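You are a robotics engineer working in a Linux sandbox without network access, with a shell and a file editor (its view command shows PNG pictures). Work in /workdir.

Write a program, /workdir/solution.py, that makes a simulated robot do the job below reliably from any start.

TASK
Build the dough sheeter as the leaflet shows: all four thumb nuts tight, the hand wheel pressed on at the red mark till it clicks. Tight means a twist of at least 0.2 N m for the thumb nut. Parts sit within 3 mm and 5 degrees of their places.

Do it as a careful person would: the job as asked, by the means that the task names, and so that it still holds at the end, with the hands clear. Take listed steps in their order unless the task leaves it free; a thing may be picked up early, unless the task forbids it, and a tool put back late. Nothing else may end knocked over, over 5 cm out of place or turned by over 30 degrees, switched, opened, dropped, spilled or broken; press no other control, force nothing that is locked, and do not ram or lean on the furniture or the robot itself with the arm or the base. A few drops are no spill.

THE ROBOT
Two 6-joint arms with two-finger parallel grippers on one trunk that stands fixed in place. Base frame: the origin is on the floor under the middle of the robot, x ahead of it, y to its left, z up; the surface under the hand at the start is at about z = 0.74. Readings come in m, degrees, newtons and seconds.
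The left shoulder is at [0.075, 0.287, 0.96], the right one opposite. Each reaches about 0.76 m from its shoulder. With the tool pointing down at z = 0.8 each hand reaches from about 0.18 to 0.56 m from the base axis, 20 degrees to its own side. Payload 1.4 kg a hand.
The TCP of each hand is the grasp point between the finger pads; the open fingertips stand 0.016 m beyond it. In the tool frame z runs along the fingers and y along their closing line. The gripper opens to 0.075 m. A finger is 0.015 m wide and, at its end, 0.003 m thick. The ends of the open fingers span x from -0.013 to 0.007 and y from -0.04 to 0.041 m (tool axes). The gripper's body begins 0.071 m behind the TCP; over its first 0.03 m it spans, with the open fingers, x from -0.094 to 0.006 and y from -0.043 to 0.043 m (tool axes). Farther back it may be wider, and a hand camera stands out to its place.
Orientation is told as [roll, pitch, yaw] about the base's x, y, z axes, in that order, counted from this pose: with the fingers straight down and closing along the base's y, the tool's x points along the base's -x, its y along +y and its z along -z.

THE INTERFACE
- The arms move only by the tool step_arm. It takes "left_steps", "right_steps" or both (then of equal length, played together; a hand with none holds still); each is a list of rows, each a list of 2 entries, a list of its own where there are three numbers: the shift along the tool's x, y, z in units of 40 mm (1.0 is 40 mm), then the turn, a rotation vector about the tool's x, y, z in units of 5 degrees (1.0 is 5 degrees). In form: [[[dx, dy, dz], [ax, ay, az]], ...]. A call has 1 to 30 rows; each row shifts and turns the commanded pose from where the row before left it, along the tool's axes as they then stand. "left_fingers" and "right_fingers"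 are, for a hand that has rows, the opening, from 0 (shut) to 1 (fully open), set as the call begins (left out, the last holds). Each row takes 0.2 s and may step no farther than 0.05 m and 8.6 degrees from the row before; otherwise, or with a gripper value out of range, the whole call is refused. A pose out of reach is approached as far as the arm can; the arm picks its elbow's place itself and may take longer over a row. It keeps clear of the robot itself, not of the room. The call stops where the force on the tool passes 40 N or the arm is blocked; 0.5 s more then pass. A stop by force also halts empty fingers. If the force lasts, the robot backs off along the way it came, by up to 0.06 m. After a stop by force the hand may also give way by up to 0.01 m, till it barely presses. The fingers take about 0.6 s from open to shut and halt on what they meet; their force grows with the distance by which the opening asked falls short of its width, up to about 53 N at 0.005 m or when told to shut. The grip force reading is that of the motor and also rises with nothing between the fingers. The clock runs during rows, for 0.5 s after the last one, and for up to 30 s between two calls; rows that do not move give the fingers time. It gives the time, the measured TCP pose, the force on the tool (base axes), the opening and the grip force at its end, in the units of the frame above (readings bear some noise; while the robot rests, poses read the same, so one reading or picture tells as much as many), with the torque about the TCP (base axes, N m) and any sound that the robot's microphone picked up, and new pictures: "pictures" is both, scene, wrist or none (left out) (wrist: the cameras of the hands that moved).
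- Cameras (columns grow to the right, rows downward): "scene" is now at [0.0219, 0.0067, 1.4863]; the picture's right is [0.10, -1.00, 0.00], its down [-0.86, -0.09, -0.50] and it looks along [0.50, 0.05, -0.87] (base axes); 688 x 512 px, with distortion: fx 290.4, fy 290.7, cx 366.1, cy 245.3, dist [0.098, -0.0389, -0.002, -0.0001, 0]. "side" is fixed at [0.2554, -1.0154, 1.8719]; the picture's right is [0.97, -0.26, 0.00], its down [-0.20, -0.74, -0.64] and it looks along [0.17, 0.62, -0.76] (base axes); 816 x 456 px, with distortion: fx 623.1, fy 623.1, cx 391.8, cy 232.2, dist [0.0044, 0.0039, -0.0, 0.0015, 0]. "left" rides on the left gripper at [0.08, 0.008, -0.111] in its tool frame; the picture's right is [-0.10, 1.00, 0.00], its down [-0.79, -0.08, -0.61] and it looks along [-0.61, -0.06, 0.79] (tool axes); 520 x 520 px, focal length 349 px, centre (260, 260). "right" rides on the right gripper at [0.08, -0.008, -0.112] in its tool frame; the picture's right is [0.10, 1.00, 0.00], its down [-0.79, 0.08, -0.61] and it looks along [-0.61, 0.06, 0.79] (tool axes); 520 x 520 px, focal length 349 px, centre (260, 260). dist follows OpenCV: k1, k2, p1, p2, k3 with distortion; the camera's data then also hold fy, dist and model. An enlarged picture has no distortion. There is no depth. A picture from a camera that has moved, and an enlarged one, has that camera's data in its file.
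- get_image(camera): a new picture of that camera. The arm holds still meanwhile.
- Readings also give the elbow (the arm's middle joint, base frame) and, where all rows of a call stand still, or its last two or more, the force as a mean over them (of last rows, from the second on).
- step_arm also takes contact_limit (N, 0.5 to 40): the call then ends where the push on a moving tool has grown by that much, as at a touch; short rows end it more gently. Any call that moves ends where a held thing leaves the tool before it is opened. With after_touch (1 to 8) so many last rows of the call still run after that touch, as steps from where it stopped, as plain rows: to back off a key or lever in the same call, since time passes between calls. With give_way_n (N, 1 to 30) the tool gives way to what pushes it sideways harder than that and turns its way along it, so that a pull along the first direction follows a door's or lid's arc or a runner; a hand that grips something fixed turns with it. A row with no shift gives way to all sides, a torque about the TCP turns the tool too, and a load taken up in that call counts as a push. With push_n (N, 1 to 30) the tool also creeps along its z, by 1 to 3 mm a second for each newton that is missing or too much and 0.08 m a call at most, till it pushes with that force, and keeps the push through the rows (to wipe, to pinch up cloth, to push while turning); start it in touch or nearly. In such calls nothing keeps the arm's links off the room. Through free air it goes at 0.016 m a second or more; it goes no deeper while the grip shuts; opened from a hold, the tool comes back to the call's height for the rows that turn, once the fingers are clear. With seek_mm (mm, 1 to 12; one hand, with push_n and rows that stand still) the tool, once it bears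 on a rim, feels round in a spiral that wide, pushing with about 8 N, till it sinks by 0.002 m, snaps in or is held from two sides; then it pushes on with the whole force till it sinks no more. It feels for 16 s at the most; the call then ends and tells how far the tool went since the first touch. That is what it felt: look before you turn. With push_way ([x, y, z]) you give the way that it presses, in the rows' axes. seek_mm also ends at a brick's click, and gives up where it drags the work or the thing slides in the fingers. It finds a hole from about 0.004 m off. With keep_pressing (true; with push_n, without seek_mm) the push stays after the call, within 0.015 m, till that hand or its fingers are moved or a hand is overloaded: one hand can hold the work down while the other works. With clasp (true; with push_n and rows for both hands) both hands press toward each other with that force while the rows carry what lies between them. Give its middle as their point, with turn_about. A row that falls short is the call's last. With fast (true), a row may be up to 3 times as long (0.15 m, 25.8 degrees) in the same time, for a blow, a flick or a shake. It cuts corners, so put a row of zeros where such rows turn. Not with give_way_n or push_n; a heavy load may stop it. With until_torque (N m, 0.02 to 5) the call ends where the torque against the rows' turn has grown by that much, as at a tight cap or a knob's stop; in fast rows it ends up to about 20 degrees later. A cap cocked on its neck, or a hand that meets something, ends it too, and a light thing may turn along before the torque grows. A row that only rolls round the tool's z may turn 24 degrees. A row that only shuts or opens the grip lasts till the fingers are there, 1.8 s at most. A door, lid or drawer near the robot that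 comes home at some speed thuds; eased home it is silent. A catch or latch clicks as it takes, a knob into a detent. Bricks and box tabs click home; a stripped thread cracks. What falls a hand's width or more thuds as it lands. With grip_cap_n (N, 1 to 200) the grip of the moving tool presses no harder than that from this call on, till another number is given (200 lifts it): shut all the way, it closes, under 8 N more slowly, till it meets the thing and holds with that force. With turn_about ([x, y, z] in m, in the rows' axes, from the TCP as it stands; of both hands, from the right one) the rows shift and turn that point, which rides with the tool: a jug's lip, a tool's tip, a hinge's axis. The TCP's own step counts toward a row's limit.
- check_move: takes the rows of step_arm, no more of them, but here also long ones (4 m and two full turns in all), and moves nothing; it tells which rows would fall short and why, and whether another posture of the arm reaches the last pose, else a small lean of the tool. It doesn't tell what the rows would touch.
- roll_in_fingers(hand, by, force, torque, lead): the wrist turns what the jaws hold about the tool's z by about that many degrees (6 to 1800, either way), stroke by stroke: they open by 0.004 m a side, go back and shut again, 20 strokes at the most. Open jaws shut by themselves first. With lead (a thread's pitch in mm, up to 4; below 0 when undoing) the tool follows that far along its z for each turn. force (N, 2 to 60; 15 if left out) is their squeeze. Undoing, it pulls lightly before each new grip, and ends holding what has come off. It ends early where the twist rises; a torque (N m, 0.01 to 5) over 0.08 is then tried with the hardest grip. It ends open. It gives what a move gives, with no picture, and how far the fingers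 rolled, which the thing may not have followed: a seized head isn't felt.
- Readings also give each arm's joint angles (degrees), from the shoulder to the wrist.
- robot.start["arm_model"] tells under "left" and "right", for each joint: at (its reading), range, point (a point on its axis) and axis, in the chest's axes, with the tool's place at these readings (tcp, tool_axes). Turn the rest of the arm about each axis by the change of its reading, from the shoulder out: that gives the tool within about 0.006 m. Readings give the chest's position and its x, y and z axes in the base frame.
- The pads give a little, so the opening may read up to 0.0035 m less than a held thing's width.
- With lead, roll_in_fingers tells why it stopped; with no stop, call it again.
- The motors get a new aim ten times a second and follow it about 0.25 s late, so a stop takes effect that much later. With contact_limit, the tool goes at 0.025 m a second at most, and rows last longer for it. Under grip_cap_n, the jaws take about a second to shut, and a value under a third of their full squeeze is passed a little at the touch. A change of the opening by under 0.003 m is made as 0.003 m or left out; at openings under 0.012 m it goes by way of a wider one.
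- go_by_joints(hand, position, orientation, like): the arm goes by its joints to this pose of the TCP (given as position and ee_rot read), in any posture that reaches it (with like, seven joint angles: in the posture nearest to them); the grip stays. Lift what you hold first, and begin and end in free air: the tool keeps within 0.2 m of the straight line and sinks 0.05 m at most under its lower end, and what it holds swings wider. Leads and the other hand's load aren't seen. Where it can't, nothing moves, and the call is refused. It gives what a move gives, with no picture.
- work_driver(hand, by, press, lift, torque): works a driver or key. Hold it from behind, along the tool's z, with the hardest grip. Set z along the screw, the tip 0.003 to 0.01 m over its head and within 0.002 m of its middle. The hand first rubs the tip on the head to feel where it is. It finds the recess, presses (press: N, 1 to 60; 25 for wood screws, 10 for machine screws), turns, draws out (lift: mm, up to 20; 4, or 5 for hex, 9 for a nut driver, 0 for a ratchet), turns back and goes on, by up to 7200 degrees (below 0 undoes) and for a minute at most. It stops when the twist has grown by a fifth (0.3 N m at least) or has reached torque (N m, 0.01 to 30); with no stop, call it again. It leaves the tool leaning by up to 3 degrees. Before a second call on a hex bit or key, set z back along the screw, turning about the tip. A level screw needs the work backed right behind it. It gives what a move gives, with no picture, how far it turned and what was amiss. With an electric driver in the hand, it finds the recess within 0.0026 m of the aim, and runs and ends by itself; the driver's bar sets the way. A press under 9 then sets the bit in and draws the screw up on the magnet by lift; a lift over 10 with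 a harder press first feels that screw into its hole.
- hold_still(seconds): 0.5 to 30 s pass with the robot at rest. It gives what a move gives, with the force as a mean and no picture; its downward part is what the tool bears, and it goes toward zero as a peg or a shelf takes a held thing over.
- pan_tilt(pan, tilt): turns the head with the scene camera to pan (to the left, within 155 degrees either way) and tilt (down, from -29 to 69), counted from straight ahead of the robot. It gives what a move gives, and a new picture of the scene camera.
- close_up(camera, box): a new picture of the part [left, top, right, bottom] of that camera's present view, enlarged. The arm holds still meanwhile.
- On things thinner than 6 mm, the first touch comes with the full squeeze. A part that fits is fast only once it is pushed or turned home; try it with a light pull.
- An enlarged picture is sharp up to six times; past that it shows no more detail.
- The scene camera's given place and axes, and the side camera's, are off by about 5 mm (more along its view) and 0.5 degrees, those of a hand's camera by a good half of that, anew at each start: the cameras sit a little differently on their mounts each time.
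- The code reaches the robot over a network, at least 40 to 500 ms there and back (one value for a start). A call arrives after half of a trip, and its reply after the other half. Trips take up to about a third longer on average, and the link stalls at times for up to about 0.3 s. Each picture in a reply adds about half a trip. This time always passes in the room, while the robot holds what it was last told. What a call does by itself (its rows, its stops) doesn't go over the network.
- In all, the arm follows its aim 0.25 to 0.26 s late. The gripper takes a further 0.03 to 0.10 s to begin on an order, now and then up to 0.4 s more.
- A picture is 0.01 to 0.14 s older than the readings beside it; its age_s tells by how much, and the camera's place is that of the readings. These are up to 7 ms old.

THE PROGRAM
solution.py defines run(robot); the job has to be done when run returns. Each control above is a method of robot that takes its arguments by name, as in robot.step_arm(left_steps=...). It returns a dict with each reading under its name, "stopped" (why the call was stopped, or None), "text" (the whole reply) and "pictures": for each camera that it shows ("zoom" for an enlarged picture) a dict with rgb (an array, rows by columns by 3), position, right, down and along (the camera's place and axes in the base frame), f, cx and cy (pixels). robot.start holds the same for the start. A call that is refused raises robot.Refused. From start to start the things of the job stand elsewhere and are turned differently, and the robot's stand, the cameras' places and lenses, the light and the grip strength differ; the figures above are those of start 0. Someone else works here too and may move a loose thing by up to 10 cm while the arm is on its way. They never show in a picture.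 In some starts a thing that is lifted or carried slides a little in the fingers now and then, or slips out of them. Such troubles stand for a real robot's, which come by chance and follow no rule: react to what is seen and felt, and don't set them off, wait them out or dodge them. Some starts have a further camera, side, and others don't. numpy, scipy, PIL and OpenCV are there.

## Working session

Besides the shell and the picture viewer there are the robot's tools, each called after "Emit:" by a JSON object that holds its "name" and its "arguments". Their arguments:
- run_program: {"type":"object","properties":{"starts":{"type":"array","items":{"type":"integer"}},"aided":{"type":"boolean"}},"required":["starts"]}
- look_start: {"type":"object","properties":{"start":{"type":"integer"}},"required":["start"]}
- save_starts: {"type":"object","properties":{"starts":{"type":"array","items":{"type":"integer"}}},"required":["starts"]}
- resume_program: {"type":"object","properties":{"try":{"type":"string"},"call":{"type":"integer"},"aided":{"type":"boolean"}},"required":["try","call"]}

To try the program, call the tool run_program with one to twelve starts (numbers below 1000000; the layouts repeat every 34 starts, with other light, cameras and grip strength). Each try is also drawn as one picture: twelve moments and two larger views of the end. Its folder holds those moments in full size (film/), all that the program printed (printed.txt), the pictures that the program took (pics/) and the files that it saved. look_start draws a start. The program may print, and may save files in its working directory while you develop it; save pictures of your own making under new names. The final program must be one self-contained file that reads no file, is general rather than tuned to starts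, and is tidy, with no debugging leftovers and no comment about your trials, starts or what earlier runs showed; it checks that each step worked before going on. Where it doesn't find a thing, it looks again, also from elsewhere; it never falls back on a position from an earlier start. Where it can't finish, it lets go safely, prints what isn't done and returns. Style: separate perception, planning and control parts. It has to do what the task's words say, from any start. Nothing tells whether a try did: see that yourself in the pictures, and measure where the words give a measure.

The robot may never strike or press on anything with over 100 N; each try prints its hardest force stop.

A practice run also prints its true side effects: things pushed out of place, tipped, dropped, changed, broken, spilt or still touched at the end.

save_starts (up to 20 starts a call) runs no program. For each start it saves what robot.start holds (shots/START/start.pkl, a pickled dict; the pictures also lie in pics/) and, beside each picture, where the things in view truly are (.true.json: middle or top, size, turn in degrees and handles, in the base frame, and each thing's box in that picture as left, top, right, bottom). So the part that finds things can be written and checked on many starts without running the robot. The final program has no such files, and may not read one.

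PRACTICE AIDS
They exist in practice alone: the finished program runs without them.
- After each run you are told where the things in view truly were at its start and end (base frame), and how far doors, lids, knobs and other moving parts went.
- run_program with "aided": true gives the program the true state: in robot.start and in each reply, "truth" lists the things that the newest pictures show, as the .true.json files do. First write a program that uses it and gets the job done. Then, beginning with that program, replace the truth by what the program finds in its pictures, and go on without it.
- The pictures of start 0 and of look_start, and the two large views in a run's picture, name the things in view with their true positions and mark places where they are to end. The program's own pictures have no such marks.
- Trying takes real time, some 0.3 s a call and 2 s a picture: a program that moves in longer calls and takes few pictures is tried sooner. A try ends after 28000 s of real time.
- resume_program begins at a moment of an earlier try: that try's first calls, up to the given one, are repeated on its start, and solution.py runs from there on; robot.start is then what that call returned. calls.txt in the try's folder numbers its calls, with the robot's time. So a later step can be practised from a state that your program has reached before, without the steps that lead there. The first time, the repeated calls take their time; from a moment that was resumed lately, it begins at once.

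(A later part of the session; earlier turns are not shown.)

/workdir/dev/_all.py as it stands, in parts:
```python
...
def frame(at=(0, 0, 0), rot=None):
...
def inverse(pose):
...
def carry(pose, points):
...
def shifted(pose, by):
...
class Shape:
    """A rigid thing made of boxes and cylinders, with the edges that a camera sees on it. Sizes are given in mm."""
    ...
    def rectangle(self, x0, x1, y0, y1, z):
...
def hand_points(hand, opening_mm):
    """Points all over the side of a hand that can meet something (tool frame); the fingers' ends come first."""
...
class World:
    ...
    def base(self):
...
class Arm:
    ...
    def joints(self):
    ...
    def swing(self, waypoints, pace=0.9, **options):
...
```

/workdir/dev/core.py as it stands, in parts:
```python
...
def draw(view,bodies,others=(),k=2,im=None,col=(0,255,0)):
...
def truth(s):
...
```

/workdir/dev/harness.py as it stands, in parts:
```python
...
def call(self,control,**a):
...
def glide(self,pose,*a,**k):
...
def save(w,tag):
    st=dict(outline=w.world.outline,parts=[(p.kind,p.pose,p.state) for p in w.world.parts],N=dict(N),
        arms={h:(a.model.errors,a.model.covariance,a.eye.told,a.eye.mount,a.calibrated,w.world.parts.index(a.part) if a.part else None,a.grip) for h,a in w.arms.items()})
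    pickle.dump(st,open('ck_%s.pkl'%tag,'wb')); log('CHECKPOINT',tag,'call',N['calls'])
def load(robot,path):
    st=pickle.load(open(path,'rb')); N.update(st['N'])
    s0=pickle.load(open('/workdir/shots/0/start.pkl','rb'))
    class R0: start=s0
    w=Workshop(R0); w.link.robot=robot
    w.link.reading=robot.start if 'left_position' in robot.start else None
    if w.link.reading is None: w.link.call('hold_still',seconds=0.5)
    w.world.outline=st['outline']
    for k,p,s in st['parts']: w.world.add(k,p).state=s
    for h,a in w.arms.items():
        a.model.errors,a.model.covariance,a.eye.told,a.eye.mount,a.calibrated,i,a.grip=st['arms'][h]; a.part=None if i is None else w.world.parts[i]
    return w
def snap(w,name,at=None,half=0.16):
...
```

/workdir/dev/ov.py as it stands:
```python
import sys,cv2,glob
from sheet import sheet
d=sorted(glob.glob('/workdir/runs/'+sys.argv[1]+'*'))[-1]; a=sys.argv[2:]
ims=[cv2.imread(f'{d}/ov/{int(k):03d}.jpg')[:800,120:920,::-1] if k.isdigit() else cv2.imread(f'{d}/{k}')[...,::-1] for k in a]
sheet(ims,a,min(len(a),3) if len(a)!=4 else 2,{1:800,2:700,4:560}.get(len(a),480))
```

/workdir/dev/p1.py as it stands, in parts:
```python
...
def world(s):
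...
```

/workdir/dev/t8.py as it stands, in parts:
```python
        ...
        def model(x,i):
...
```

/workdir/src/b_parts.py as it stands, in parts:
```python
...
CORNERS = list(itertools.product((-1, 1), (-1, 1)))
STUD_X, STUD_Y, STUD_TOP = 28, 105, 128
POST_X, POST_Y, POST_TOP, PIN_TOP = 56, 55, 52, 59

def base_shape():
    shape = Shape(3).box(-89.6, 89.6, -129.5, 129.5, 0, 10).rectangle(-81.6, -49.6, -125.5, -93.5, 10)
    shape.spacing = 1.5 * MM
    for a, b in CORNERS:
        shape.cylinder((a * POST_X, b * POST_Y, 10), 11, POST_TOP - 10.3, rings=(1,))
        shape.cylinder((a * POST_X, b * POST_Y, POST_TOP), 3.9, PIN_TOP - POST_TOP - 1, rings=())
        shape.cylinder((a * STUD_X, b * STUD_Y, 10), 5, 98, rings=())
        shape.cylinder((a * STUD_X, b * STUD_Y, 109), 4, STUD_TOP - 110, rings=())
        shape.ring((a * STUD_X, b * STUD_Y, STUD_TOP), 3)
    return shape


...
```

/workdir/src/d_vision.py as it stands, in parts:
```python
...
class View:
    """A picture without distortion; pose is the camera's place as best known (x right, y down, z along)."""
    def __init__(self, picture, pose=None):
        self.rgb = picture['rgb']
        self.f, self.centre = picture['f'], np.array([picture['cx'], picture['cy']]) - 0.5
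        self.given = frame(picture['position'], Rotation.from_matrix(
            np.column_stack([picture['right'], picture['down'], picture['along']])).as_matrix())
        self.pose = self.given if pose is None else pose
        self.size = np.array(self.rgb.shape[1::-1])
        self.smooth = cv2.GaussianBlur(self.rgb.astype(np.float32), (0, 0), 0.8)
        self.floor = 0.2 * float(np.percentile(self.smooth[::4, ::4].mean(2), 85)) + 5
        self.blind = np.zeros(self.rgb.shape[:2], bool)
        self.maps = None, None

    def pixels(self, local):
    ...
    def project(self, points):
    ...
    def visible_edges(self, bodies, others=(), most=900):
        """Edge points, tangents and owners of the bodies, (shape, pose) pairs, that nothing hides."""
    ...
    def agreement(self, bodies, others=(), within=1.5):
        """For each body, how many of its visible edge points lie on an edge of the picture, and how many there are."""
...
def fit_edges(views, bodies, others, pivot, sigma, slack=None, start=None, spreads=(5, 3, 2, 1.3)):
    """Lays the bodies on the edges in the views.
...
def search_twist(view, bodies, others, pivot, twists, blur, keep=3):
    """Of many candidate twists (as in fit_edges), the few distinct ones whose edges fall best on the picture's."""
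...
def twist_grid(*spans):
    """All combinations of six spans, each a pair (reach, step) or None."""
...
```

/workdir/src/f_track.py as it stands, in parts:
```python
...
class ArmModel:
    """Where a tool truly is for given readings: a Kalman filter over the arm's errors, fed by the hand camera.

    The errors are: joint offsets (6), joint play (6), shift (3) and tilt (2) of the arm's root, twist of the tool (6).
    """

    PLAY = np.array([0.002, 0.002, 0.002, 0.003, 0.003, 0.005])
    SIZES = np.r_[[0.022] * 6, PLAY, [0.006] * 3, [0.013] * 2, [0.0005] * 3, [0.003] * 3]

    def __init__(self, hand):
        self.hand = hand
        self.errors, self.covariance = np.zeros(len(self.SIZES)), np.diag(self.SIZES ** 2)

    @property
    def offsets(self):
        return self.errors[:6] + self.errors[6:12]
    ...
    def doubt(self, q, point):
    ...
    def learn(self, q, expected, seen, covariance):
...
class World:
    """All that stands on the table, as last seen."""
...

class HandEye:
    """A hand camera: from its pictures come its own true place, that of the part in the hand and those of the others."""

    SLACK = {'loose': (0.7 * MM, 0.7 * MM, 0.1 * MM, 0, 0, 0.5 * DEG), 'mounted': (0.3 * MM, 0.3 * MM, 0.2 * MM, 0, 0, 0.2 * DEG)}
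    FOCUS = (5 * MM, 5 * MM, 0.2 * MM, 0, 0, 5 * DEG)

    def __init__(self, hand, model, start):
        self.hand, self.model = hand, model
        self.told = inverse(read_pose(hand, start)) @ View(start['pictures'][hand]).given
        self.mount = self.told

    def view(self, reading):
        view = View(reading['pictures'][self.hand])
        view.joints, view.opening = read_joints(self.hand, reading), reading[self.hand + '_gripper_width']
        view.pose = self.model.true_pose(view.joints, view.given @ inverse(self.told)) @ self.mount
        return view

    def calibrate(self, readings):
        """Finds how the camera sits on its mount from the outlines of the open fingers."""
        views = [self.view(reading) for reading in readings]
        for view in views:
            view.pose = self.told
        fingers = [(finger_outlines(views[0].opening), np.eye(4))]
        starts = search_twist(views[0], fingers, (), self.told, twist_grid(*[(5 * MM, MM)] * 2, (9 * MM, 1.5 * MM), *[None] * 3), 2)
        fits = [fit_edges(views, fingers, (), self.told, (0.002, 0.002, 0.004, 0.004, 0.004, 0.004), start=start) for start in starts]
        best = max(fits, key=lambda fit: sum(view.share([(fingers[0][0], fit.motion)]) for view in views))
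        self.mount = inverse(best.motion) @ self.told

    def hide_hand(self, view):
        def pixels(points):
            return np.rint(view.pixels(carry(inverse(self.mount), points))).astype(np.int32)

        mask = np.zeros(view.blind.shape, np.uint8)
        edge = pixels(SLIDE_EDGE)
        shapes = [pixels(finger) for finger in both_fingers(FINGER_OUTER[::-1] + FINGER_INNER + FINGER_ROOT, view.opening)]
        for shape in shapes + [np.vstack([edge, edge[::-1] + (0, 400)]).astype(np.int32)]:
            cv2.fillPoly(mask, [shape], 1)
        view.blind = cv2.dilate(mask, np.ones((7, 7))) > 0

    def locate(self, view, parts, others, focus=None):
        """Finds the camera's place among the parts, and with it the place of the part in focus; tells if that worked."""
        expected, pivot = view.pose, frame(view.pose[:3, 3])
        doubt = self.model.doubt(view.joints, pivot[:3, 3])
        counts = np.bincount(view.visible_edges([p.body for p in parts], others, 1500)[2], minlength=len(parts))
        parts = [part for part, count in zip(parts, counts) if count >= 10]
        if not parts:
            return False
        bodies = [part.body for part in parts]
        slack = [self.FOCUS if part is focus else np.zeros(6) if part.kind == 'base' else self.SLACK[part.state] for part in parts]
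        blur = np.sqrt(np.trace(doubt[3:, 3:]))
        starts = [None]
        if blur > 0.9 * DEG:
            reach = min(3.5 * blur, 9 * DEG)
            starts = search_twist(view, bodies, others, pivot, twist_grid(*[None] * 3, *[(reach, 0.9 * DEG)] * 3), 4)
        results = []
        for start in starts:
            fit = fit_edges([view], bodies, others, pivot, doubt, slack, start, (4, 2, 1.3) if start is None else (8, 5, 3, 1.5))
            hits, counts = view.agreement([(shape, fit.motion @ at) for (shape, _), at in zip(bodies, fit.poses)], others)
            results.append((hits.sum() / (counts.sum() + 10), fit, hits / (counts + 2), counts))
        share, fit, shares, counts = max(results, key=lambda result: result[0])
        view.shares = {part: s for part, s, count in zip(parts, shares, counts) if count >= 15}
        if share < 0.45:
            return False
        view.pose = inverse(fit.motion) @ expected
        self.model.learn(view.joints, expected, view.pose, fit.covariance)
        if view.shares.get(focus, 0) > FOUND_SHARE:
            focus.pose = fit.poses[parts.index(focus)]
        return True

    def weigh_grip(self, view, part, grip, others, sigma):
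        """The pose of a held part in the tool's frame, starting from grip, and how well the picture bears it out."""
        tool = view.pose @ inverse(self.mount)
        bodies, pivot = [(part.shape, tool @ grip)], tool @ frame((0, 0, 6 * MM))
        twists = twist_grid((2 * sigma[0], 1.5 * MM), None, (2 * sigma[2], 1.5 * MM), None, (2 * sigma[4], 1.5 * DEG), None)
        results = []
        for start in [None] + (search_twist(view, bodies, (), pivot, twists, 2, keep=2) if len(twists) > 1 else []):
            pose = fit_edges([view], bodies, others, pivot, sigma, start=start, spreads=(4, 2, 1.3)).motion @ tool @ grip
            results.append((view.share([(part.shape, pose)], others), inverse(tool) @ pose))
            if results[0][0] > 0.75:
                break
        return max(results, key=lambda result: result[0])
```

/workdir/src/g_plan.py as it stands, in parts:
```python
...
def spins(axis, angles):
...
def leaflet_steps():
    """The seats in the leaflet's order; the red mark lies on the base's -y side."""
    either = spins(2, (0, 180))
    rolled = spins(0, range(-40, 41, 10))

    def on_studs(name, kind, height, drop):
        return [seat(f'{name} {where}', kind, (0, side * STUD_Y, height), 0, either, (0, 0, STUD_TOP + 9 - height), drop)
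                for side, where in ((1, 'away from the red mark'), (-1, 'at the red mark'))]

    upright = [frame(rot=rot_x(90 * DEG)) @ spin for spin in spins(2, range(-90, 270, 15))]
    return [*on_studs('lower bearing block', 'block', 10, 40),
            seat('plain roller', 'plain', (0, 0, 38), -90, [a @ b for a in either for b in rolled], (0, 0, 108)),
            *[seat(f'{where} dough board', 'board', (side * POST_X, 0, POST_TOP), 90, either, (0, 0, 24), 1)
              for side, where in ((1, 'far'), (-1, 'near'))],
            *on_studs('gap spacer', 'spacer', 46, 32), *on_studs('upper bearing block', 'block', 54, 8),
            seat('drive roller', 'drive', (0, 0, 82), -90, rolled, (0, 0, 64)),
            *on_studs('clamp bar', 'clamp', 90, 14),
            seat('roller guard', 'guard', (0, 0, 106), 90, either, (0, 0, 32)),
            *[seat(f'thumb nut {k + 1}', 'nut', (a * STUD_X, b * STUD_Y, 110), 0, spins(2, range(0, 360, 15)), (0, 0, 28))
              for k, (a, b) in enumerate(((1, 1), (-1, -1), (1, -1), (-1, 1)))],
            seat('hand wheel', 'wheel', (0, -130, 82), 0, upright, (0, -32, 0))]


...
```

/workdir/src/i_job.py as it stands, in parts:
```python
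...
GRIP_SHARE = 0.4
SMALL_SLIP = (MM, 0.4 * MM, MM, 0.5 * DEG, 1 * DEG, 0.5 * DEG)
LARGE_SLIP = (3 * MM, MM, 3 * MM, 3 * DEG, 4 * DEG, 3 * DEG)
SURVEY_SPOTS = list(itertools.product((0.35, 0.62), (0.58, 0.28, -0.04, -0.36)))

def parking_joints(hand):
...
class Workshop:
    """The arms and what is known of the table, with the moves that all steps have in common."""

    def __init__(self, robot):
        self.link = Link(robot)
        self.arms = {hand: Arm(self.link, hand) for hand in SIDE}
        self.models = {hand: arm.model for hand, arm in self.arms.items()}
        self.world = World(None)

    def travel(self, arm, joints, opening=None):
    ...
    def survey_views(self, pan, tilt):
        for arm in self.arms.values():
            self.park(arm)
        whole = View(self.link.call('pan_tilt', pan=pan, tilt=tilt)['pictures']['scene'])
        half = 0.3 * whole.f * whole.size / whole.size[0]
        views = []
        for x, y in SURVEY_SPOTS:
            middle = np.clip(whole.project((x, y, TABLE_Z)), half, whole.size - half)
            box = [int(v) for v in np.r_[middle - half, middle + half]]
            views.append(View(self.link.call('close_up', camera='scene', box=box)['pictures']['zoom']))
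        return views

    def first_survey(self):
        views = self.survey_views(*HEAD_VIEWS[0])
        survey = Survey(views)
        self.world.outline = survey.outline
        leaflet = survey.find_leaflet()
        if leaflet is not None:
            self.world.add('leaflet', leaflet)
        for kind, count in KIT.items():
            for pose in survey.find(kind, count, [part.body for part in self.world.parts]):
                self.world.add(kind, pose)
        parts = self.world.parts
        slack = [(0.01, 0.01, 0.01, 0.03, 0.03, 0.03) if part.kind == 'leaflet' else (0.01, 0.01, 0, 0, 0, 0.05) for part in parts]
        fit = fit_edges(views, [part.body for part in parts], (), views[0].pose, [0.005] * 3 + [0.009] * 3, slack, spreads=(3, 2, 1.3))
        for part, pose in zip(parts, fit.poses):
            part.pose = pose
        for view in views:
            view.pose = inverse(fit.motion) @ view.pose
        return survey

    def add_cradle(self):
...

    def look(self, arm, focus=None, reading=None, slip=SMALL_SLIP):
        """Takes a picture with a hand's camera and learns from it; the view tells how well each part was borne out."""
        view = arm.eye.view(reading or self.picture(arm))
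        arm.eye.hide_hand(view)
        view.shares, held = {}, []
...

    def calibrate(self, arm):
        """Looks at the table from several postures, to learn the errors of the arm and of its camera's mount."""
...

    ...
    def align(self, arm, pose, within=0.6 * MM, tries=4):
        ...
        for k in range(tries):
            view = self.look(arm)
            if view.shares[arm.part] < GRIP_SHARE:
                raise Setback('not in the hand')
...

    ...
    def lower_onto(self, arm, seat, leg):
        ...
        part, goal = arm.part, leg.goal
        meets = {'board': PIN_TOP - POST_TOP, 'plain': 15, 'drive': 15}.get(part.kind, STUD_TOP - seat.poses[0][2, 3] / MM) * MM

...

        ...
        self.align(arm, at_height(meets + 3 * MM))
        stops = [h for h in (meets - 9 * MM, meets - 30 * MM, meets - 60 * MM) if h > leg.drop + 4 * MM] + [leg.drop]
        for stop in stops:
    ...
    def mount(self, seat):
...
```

View /tmp/a.png

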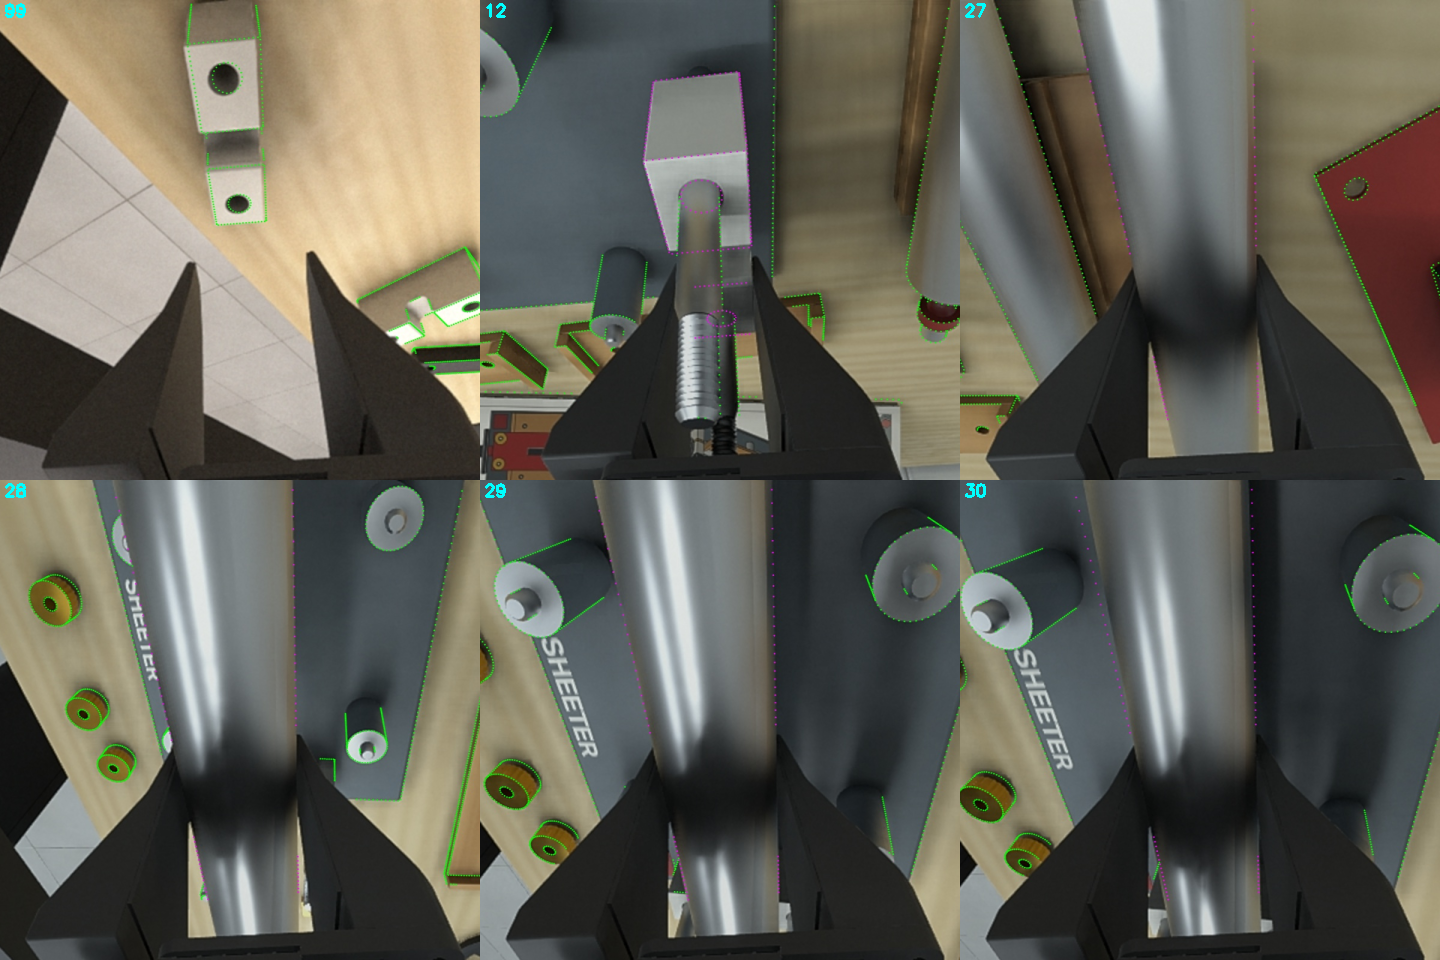

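```bash
cd /workdir; grep look runs/009_start1/log.txt | cut -c1-150; grep -A12 'MOUNT plain' runs/009_start11/log.txt | grep -E 'look|TAKE'| cut -c1-150; cd dev; python - <<'E'
from core import *
for s in (1,11):
    o,L=pickle.load(open(f'/workdir/runs/009_start{s}/world.pkl','rb'))
    print(len(L),[(k[:3],*np.round((min([q for kk,q in L if kk==k],key=lambda q:np.linalg.norm(q[:3,3]-p[:3,3]))[:2,3]-p[:2,3])*1e3).astype(int).tolist()) for k,p in truth(s)])
im=cv2.imread('/workdir/runs/009_start11/film.png'); print(im.shape); H=im.shape[0]
cv2.imwrite('/tmp/a.png',im[int(H*0.55):])
E
```

```text
  look1 l ok1 tool[9.4 -1.4 -5.0][-0.8 3.6 0.7] low: lea0.20
  look2 l ok1 tool[-0.6 1.8 1.2][0.2 0.3 0.1] low: blo0.46
  look3 l ok1 tool[0.6 -2.6 -0.7][-0.6 0.2 -0.3] low: dri0.34 boa0.39
  look4 l ok1 tool[3.3 2.7 -0.4][0.6 -0.4 0.4] focus0.48[0.0 0.0 0.0][0.0 0.0 0.0] low: blo0.48
TAKE left plain[387 462 766] cost2.3 drop0 final1 grasp[-1 0 7][0.00 0.00 -1.00]
  look25 l ok1 tool[-0.0 0.7 -0.6][0.2 0.0 -0.0] focus0.91[-0.3 0.8 -0.0][-0.0 0.0 0.0] low: 
  look26 l ok1 tool[0.1 -0.6 -0.2][-0.0 0.1 -0.0] focus0.90[0.0 -0.2 -0.0][-0.0 0.0 0.0] low: bas0.45
21 [('blo', 13, -3), ('blo', 13, -3), ('blo', 14, -3), ('blo', 13, -3), ('cla', 13, -3), ('cla', 14, -3), ('boa', 13, -2), ('boa', 11, -2), ('dri', 11, -3), ('spa', 13, -2), ('spa', 13, -3), ('pla', 11, -3), ('gua', 10, -3), ('bas', 12, -3), ('nut', 13, -3), ('nut', 11, -2)]
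21 [('blo', 10, 13), ('blo', 11, 13), ('blo', 9, 14), ('blo', 8, 14), ('cla', 11, 15), ('cla', 11, 16), ('boa', 8, 16), ('boa', 6, 16), ('dri', 5, 15), ('spa', 10, 15), ('spa', 8, 15), ('pla', 4, 15), ('gua', 3, 16), ('bas', 7, 15), ('nut', 5, 14), ('nut', 6, 13)]
(1000, 1280, 3)
```

View /tmp/a.png

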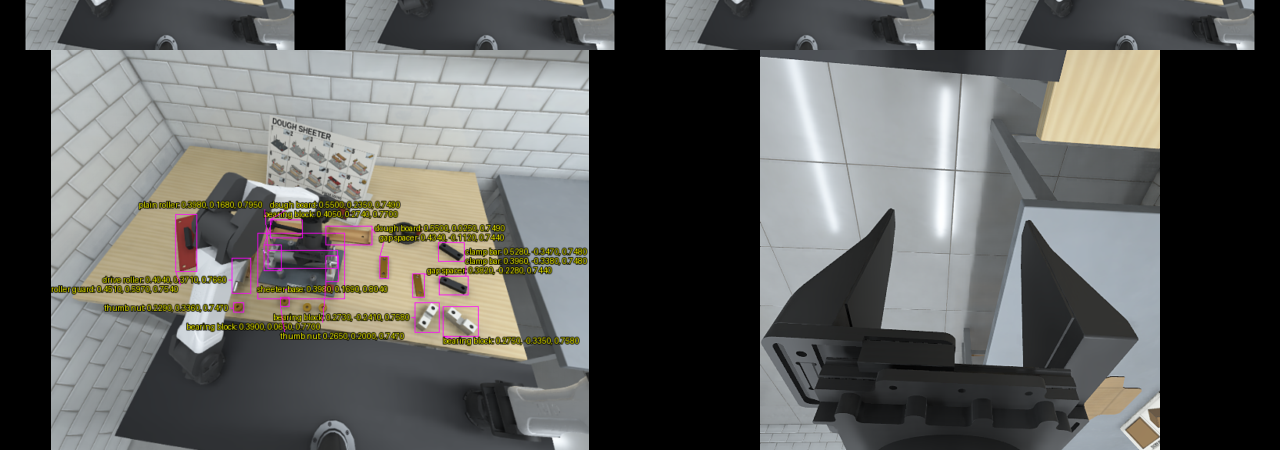

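```bash
cd /workdir; cat > solution.py <<'E'
import sys
sys.path.insert(0,'/workdir/dev')
from harness import *
def run(robot):
    w=load(robot,'/workdir/runs/009_start11/ck_2.pkl')
    b=w.world.base.pose
    snap(w,'s1',carry(b,[0,0.09,0.05]),0.06); snap(w,'s2',carry(b,[0,-0.09,0.05]),0.06)
    a=w.arms['left']; a.glide(shifted(a.pose,[0,0,0.02])); snap(w,'s3')
E
```

```text
(no output)
```

Emit:
{"name": "resume_program", "arguments": {"try": "009_start11", "call": 88}}

```text
start 11: the program ran to its end; ended at 157 s after 7 calls; force stops 0; side effects: sh idler is still touched; picture: runs/010_start11/film.png
truly, at the start (base frame, m): sheeter base middle [0.398, 0.169, 0.804], turned -94.0 degrees; bearing block middle [0.357, -0.041, 0.758], turned -142.0 degrees; bearing block middle [0.273, -0.241, 0.758], turned -122.0 degrees; bearing block middle [0.333, -0.136, 0.758], turned -79.0 degrees; bearing block middle [0.275, -0.335, 0.758], turned 142.0 degrees; gap spacer middle [0.382, -0.228, 0.744], turned 96.0 degrees; clamp bar middle [0.528, -0.347, 0.748], turned 144.0 degrees; dough board middle [0.55, 0.235, 0.749], turned -90.0 degrees; gap spacer middle [0.434, -0.112, 0.744], turned -92.0 degrees; clamp bar middle [0.396, -0.338, 0.748], turned -21.0 degrees; dough board middle [0.55, 0.025, 0.749], turned -90.0 degrees; plain roller middle [0.383, 0.447, 0.766], turned -85.0 degrees; drive roller middle [0.404, 0.371, 0.766], turned -85.0 degrees; roller guard middle [0.451, 0.597, 0.754], turned -150.0 degrees; thumb nut middle [0.229, 0.336, 0.747], turned 165.0 degrees; thumb nut middle [0.265, 0.2, 0.747], turned -74.0 degrees
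truly, at the end (base frame, m): sheeter base middle [0.398, 0.169, 0.804], turned -94.0 degrees; bearing block middle [0.405, 0.274, 0.77], turned -94.0 degrees; bearing block middle [0.273, -0.241, 0.758], turned -122.0 degrees; bearing block middle [0.39, 0.065, 0.77], turned -95.0 degrees; bearing block middle [0.275, -0.335, 0.758], turned 142.0 degrees; gap spacer middle [0.382, -0.228, 0.744], turned 96.0 degrees; clamp bar middle [0.528, -0.347, 0.748], turned 144.0 degrees; dough board middle [0.55, 0.235, 0.749], turned -90.0 degrees; gap spacer middle [0.434, -0.112, 0.744], turned -92.0 degrees; clamp bar middle [0.396, -0.338, 0.748], turned -21.0 degrees; dough board middle [0.55, 0.025, 0.749], turned -90.0 degrees; plain roller middle [0.399, 0.167, 0.812], turned 176.0 degrees; drive roller middle [0.404, 0.371, 0.766], turned -85.0 degrees; roller guard middle [0.451, 0.597, 0.754], turned -150.0 degrees; thumb nut middle [0.229, 0.336, 0.747], turned 165.0 degrees; thumb nut middle [0.265, 0.2, 0.747], turned -74.0 degrees
```

```bash
cd /workdir/dev; python ov.py 010 s1.jpg s2.jpg s3.jpg
```

```text
(no output)
```

View /tmp/a.png

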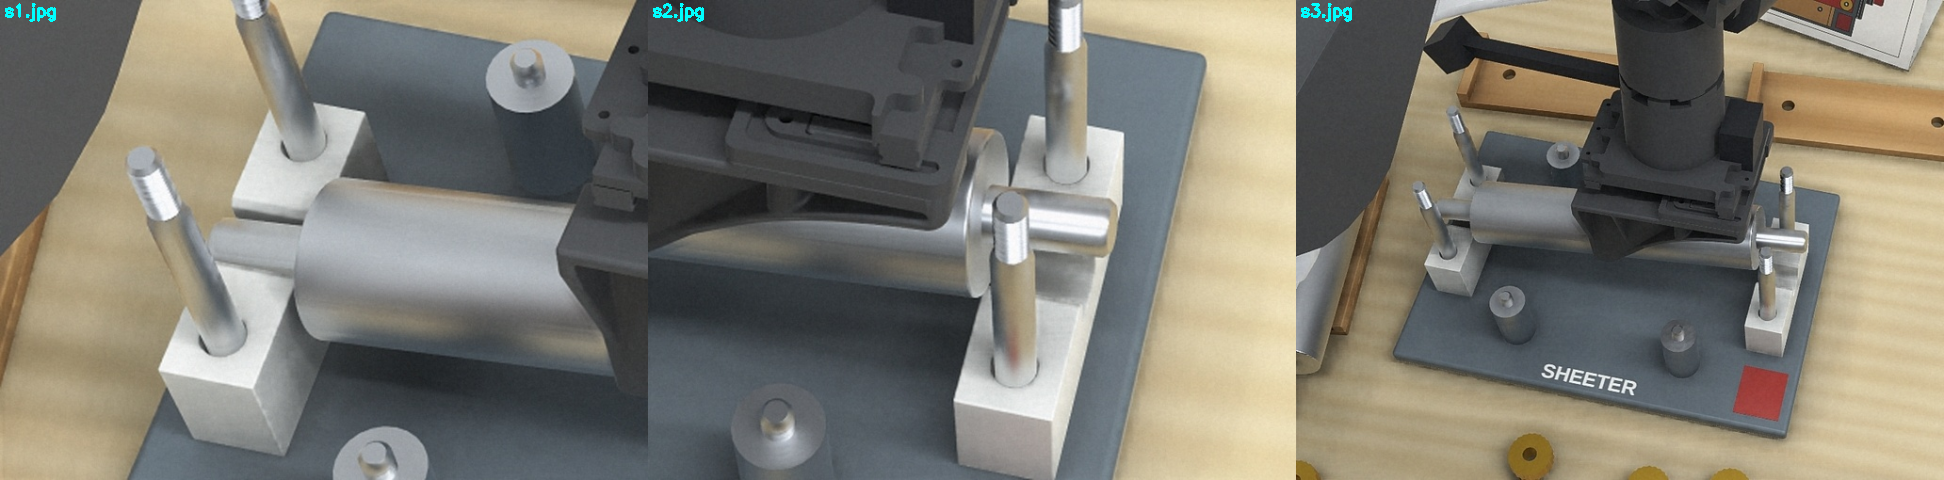

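```bash
cd /workdir/src; python - <<'E'
def sub(f,a,b,n=1):
    s=open(f).read(); assert a in s,(f,a); open(f,'w').write(s.replace(a,b) if n==0 else s.replace(a,b,n))
sub('b_parts.py',"""Shape(3).box(-89.6, 89.6, -129.5, 129.5, 0, 10).rectangle(-81.6, -49.6, -125.5, -93.5, 10)""",
"""Shape(3).box(-89.6, 89.6, -129.5, 129.5, 0, 10.5).box(-87, 87, -127, 127, 0, PLATE_TOP, False)
    shape.rectangle(-82, -50, -125.5, -93.5, PLATE_TOP)""")
sub('b_parts.py',"STUD_X, STUD_Y, STUD_TOP = 28, 105, 128","PLATE_TOP = 12\nSTUD_X, STUD_Y, STUD_TOP = 28, 105, 128")
sub('b_parts.py',"56, 55, 52, 59","56, 55, 52, 60")
sub('b_parts.py',"b * POST_Y, 10), 11, POST_TOP - 10.3,","b * POST_Y, PLATE_TOP), 11, POST_TOP - PLATE_TOP - 0.3,")
sub('b_parts.py',"PIN_TOP - POST_TOP - 1, rings=())","PIN_TOP - POST_TOP - 2, rings=())")
sub('b_parts.py',"b * STUD_Y, 10), 5, 98,","b * STUD_Y, PLATE_TOP), 5, 108 - PLATE_TOP,")
s=open('g_plan.py').read()
for a,b in (("'block', 10, 40","'block', 12, 40"),("(0, 0, 38), -90","(0, 0, 40), -90"),("(0, 0, 108))","(0, 0, 106))"),("'spacer', 46","'spacer', 48"),("'block', 54","'block', 56"),("(0, 0, 82), -90, rolled, (0, 0, 64)","(0, 0, 84), -90, rolled, (0, 0, 62)"),("'clamp', 90","'clamp', 92"),("(0, 0, 106), 90, either, (0, 0, 32)","(0, 0, 108), 90, either, (0, 0, 30)"),("STUD_Y, 110), 0, spins(2, range(0, 360, 15)), (0, 0, 28)","STUD_Y, 112), 0, spins(2, range(0, 360, 15)), (0, 0, 26)"),("(0, -130, 82)","(0, -130, 84)")):
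    assert a in s,a; s=s.replace(a,b)
open('g_plan.py','w').write(s)
sub('f_track.py',"[0.006] * 3, [0.013] * 2","0.012, 0.012, 0.006, [0.013] * 2")
s=open('f_track.py').read()
a=s.index("    def locate(self"); b=s.index("    def weigh_grip")
s=s[:a]+'''    def locate(self, view, parts, others, focus=None):
        """Finds the camera's place among the parts, and with it the place of the part in focus; tells if that worked."""
        expected = view.pose
        placing = place_camera(view, parts, others, self.model.doubt(view.joints, expected[:3, 3]), focus)
        if placing:
            self.model.learn(view.joints, expected, view.pose, placing.covariance)
        return placing is not None

    def weigh_grip(self, views, part, grip, others, sigma):
        """The pose of a held part in the tool's frame, starting from grip, and how well the pictures bear it out."""
        tool = views[0].pose @ inverse(self.mount)
        bodies, pivot = [(part.shape, tool @ grip)], tool @ frame((0, 0, 6 * MM))

        def attempt(start, sizes):
            pose = fit_edges(views, bodies, others, pivot, sizes, start=start, spreads=(4, 2, 1.3)).motion @ tool @ grip
            hits, counts = np.sum([view.agreement([(part.shape, pose)], others) for view in views], 0).ravel()
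            return hits / (counts + 5), inverse(tool) @ pose

        results = [attempt(None, sigma)]
        if results[0][0] < 0.68:
            twists = twist_grid((9 * MM, 1.5 * MM), None, (9 * MM, 1.5 * MM), None, (21 * DEG, 1.5 * DEG), None)
            for start in search_twist(views[0], bodies, others, pivot, twists, 2):
                share, found = attempt(start, WIDE_SLIP)
                results.append((share - 0.06, found))
        return max(results, key=lambda result: result[0])
'''
s=s.replace('''class HandEye:''','''SLACK = {'loose': (0.7 * MM, 0.7 * MM, 0.1 * MM, 0, 0, 0.5 * DEG), 'mounted': (0.3 * MM, 0.3 * MM, 0.2 * MM, 0, 0, 0.2 * DEG)}
FOCUS_SLACK = (4 * MM, 4 * MM, 0.2 * MM, 0, 0, 4 * DEG)
SMALL_SLIP = (MM, 0.4 * MM, MM, 0.5 * DEG, 1 * DEG, 0.5 * DEG)
FRESH_SLIP = (2 * MM, MM, 2 * MM, 3 * DEG, 4 * DEG, 3 * DEG)
WIDE_SLIP = (6 * MM, MM, 6 * MM, 2 * DEG, 15 * DEG, 2 * DEG)


def place_camera(view, parts, others, doubt, focus=None):
    """Corrects a view's pose, known within doubt, by the parts that it shows, and the pose of the part in focus.

    Afterwards view.shares tells how well each of these parts is borne out. Gives the fit, or None where there is none.
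    """
    pivot = frame(view.pose[:3, 3])
    counts = np.bincount(view.visible_edges([p.body for p in parts], others, 1500)[2], minlength=len(parts))
    parts = [part for part, count in zip(parts, counts) if count >= 10]
    if not parts:
        return None
    bodies = [part.body for part in parts]
    slack = [FOCUS_SLACK if part is focus else np.zeros(6) if part.kind == 'base' else SLACK[part.state] for part in parts]

    def attempt(start, spreads, widen):
        fit = fit_edges([view], bodies, others, pivot, doubt * widen, slack, start, spreads)
        hits, counts = view.agreement([(shape, fit.motion @ at) for (shape, _), at in zip(bodies, fit.poses)], others)
        return hits.sum() / (counts.sum() + 10), fit, hits / (counts + 2), counts

    blur = np.sqrt(np.trace(doubt[3:, 3:]))
    results = [attempt(None, (4, 2, 1.3), 1)]
    if results[0][0] < 0.7 or blur > 0.9 * DEG:
        results.append(attempt(None, (12, 8, 5, 3, 1.5), 2))
    if blur > 0.9 * DEG or max(result[0] for result in results) < 0.45:
        twists = twist_grid(*[None] * 3, *[(np.clip(3.5 * blur, 3 * DEG, 9 * DEG), 0.9 * DEG)] * 3)
        results += [attempt(start, (8, 8, 5, 3, 1.5), 2) for start in search_twist(view, bodies, others, pivot, twists, 4)]
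    share, fit, shares, counts = max(results, key=lambda result: result[0] + 0.03 * (result is results[0]))
    view.shares.update({part: s for part, s, count in zip(parts, shares, counts) if count >= 15})
    if share < 0.45:
        return None
    view.pose = inverse(fit.motion) @ view.pose
    if view.shares.get(focus, 0) > FOUND_SHARE:
        focus.pose = fit.poses[parts.index(focus)]
    return fit


class HeadEye:
    """The head camera, whose error on its mount is learnt from the first survey."""

    DOUBT = np.diag(np.r_[[MM] * 3, [0.12 * DEG] * 3] ** 2)

    def __init__(self):
        self.whole, self.error = None, np.eye(4)

    def box(self, point, half):
        """The part of the present picture around a point, as wide as the angle half to either side."""
        half = max(half * self.whole.f, self.whole.size[0] / 12) * self.whole.size / self.whole.size[0]
        middle = np.clip(self.whole.project(point), half, self.whole.size - half)
        return [int(v) for v in np.r_[middle - half, middle + half]]

    def view(self, picture, chains=()):
        """An enlarged picture, blind where the arms are."""
        view = View(picture)
        view.pose = self.whole.given @ self.error @ inverse(self.whole.given) @ view.given
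        mask = np.zeros(view.blind.shape, np.uint8)
        for hand, chain, opening in chains:
            points = hand_points(hand, int(opening / MM))
            x, y, z = points.T
            groups = [(z > -0.058) & (y > 0), (z > -0.058) & (y < 0), (z < -0.056) & (x < 0.01), (z < -0.09) & (x > 0.06)]
            lumps = [carry(chain.tool, points[group]) for group in groups]
            lumps += [np.vstack([a + 0.05 * BALL, b + 0.05 * BALL]) for a, b in zip(chain.pivots[1:4], chain.pivots[2:5])]
            for lump in lumps:
                cv2.fillConvexPoly(mask, cv2.convexHull(np.clip(view.project(lump), -1e4, 1e4).astype(np.int32)), 1)
        view.blind = mask > 0
        return view

    def correct(self, motion):
        self.error = inverse(self.whole.given) @ inverse(motion) @ self.whole.given @ self.error


class HandEye:''')
a=s.index("    SLACK = {'loose': (0.7 * MM",s.index("class HandEye")); b=s.index("    def __init__",a)
s=s[:a]+s[b:]
open('f_track.py','w').write(s)
sub('d_vision.py',"        self.maps = None, None\n","        self.maps, self.shares = (None, None), {}\n")
s=open('i_job.py').read()
s=s.replace("""SMALL_SLIP = (MM, 0.4 * MM, MM, 0.5 * DEG, 1 * DEG, 0.5 * DEG)
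LARGE_SLIP = (3 * MM, MM, 3 * MM, 3 * DEG, 4 * DEG, 3 * DEG)
""","LONG_PARTS = ('plain', 'drive', 'board', 'guard')\n").replace("LARGE_SLIP","FRESH_SLIP")
s=s.replace("        self.world = World(None)\n","        self.head, self.world = HeadEye(), World(None)\n")
a=s.index("        whole = View(self.link"); b=s.index("    def first_survey")
s=s[:a]+'''        self.head.whole = View(self.link.call('pan_tilt', pan=pan, tilt=tilt)['pictures']['scene'])
        return [self.head_view((x, y, TABLE_Z), 0.3) for x, y in SURVEY_SPOTS]

    def head_view(self, point, half):
        picture = self.link.call('close_up', camera='scene', box=self.head.box(point, half))['pictures']['zoom']
        return self.head.view(picture, [(hand, arm.model.chain(arm.joints), arm.opening) for hand, arm in self.arms.items()])

'''+s[b:]
s=s.replace("""        for view in views:
            view.pose = inverse(fit.motion) @ view.pose
        return survey""","""        self.head.correct(fit.motion)""")
a=s.index("    def look(self"); b=s.index("    def calibrate")
s=s[:a]+'''    def look(self, arm, focus=None, reading=None, slip=SMALL_SLIP, twice=False):
        """Takes a picture with a hand's camera, and if asked with the head's too, and learns from it.

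        The view that it gives tells how well each part was borne out.
        """
        view = arm.eye.view(reading or self.picture(arm))
        arm.eye.hide_hand(view)
        standing = self.world.standing()

        def held():
            return [(arm.part.shape, view.pose @ inverse(arm.eye.mount) @ arm.grip)] if arm.part else []

        def weigh(views):
            near = [part.body for part in standing if part.kind == 'base' or part.state == 'mounted']
            view.shares[arm.part], grip = arm.eye.weigh_grip(views, arm.part, arm.grip, near, slip)
            if view.shares[arm.part] > GRIP_SHARE:
                arm.grip = grip

        if arm.part:
            weigh([view])
        view.located = arm.eye.locate(view, standing, held(), focus)
        if arm.part and twice:
            second = self.head_view(held()[0][1][:3, 3], 0.21)
            if place_camera(second, standing, held(), HeadEye.DOUBT):
                weigh([view, second])
            view.second = second
        return view

'''+s[b:]
s=s.replace("""            view = self.look(arm)
            if view.shares[arm.part] < GRIP""","""            view = self.look(arm, slip=FRESH_SLIP if k == 0 else SMALL_SLIP, twice=arm.part.kind in LONG_PARTS)
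            if view.shares[arm.part] < GRIP""")
s=s.replace("'plain': 15, 'drive': 15}","'plain': 28, 'drive': 28}")
s=s.replace("(meets - 9 * MM, meets - 30 * MM, meets - 60 * MM)","(meets - 9 * MM, meets - 45 * MM)")
open('i_job.py','w').write(s)
s=open('../dev/harness.py').read()
s=s.replace("    return v\nWorkshop.look","""    if hasattr(v,'second'):
        u=v.second; im=draw(u,B,H); im=draw(u,H,B,im=im,col=(255,0,255)); im[cv2.resize(u.blind.astype(np.uint8),None,fx=2,fy=2)>0]//=2; cv2.imwrite('ov/h%03d.jpg'%N['looks'],im[...,::-1])
    return v\nWorkshop.look""")
s=s.replace("N=dict(N),","N=dict(N),head=w.head,").replace("    w.world.outline=st['outline']","    w.world.outline=st['outline']; w.head=st['head']")
s=s.replace("pickle.dump(st,open('ck_","st['head']=(w.head.whole.__dict__,w.head.error); pickle.dump(st,open('ck_").replace("w.head=st['head']","w.head.whole=View.__new__(View); w.head.whole.__dict__,w.head.error=st['head']")
open('../dev/harness.py','w').write(s)
E
cat > ../dev/main_dev.py <<'E'
import sys
sys.path.insert(0,'/workdir/dev')
from harness import *
def run(robot):
    w=Workshop(robot)
    for a in w.arms.values():
        q=a.joints.copy(); q[1]-=12*DEG; q[3]=min(q[3]+12*DEG,85*DEG)
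        a.swing([a.joints,q,parking_joints(a.hand)])
    w.first_survey(); w.add_cradle()
    pickle.dump((w.world.outline,[(p.kind,p.pose) for p in w.world.parts]),open('world.pkl','wb'))
    try:
        for i,st in enumerate(leaflet_steps()[:13]):
            save(w,i); w.mount(st)
        save(w,i+1)
    except Setback as e: print('setback',i,e)
    snap(w,'end')
E
cp ../dev/main_dev.py ../solution.py
```

```text
(no output)
```

Emit:
{"name": "run_program", "arguments": {"starts": [1,11]}}

```text
start 1: the program ran to its end; ended at 108 s after 61 calls; force stops 0; side effects: none; picture: runs/011_start1/film.png
truly, at the start (base frame, m): sheeter base middle [0.45, 0.12, 0.804], turned -90.0 degrees; bearing block middle [0.31, -0.035, 0.758], turned -28.0 degrees; bearing block middle [0.428, -0.349, 0.758], turned 9.0 degrees; bearing block middle [0.348, -0.217, 0.758], turned 101.0 degrees; bearing block middle [0.484, -0.049, 0.758], turned -85.0 degrees; gap spacer middle [0.479, -0.109, 0.744], turned -71.0 degrees; clamp bar middle [0.463, -0.195, 0.748], turned -64.0 degrees; dough board middle [0.604, 0.2, 0.749], turned -98.0 degrees; gap spacer middle [0.526, -0.323, 0.744], turned -53.0 degrees; clamp bar middle [0.354, -0.342, 0.748], turned 61.0 degrees; dough board middle [0.602, -0.063, 0.749], turned -86.0 degrees; plain roller middle [0.475, 0.441, 0.766], turned -88.0 degrees; drive roller middle [0.492, 0.364, 0.766], turned -88.0 degrees; roller guard middle [0.498, 0.59, 0.754], turned 156.0 degrees; thumb nut middle [0.328, 0.288, 0.747], turned -71.0 degrees; thumb nut middle [0.32, 0.095, 0.747], turned 163.0 degrees
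truly, at the end (base frame, m): sheeter base middle [0.45, 0.12, 0.804], turned -90.0 degrees; bearing block middle [0.45, 0.225, 0.77], turned 90.0 degrees; bearing block middle [0.428, -0.349, 0.758], turned 9.0 degrees; bearing block middle [0.381, -0.133, 0.758], turned 95.0 degrees; bearing block middle [0.484, -0.049, 0.758], turned -85.0 degrees; gap spacer middle [0.479, -0.109, 0.744], turned -71.0 degrees; clamp bar middle [0.463, -0.195, 0.748], turned -64.0 degrees; dough board middle [0.604, 0.2, 0.749], turned -98.0 degrees; gap spacer middle [0.526, -0.323, 0.744], turned -53.0 degrees; clamp bar middle [0.354, -0.342, 0.748], turned 61.0 degrees; dough board middle [0.602, -0.063, 0.749], turned -86.0 degrees; plain roller middle [0.475, 0.441, 0.766], turned -88.0 degrees; drive roller middle [0.492, 0.364, 0.766], turned -88.0 degrees; roller guard middle [0.498, 0.59, 0.754], turned 156.0 degrees; thumb nut middle [0.328, 0.288, 0.747], turned -71.0 degrees; thumb nut middle [0.32, 0.095, 0.747], turned 163.0 degrees
setback 1 not there

start 11: the program ran to its end; ended at 318 s after 196 calls; force stops 0; side effects: sh spacer0 is still touched; picture: runs/011_start11/film.png
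truly, at the start (base frame, m): sheeter base middle [0.398, 0.169, 0.804], turned -94.0 degrees; bearing block middle [0.357, -0.041, 0.758], turned -142.0 degrees; bearing block middle [0.273, -0.241, 0.758], turned -122.0 degrees; bearing block middle [0.333, -0.136, 0.758], turned -79.0 degrees; bearing block middle [0.275, -0.335, 0.758], turned 142.0 degrees; gap spacer middle [0.382, -0.228, 0.744], turned 96.0 degrees; clamp bar middle [0.528, -0.347, 0.748], turned 144.0 degrees; dough board middle [0.55, 0.235, 0.749], turned -90.0 degrees; gap spacer middle [0.434, -0.112, 0.744], turned -92.0 degrees; clamp bar middle [0.396, -0.338, 0.748], turned -21.0 degrees; dough board middle [0.55, 0.025, 0.749], turned -90.0 degrees; plain roller middle [0.383, 0.447, 0.766], turned -85.0 degrees; drive roller middle [0.404, 0.371, 0.766], turned -85.0 degrees; roller guard middle [0.451, 0.597, 0.754], turned -150.0 degrees; thumb nut middle [0.229, 0.336, 0.747], turned 165.0 degrees; thumb nut middle [0.265, 0.2, 0.747], turned -74.0 degrees
truly, at the end (base frame, m): sheeter base middle [0.398, 0.169, 0.804], turned -94.0 degrees; bearing block middle [0.406, 0.274, 0.77], turned -94.0 degrees; bearing block middle [0.273, -0.241, 0.758], turned -122.0 degrees; bearing block middle [0.389, 0.065, 0.77], turned -94.0 degrees; bearing block middle [0.275, -0.335, 0.758], turned 142.0 degrees; gap spacer middle [0.387, 0.064, 0.872], turned 86.0 degrees; clamp bar middle [0.528, -0.347, 0.748], turned 144.0 degrees; dough board middle [0.453, 0.164, 0.801], turned 86.0 degrees; gap spacer middle [0.406, 0.274, 0.792], turned -94.0 degrees; clamp bar middle [0.396, -0.338, 0.748], turned -21.0 degrees; dough board middle [0.342, 0.173, 0.801], turned -94.0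 degrees; plain roller middle [0.398, 0.168, 0.78], turned 176.0 degrees; drive roller middle [0.404, 0.371, 0.766], turned -85.0 degrees; roller guard middle [0.451, 0.597, 0.754], turned -150.0 degrees; thumb nut middle [0.229, 0.336, 0.747], turned 165.0 degrees; thumb nut middle [0.265, 0.2, 0.747], turned -74.0 degrees
setback 6 stuck
```

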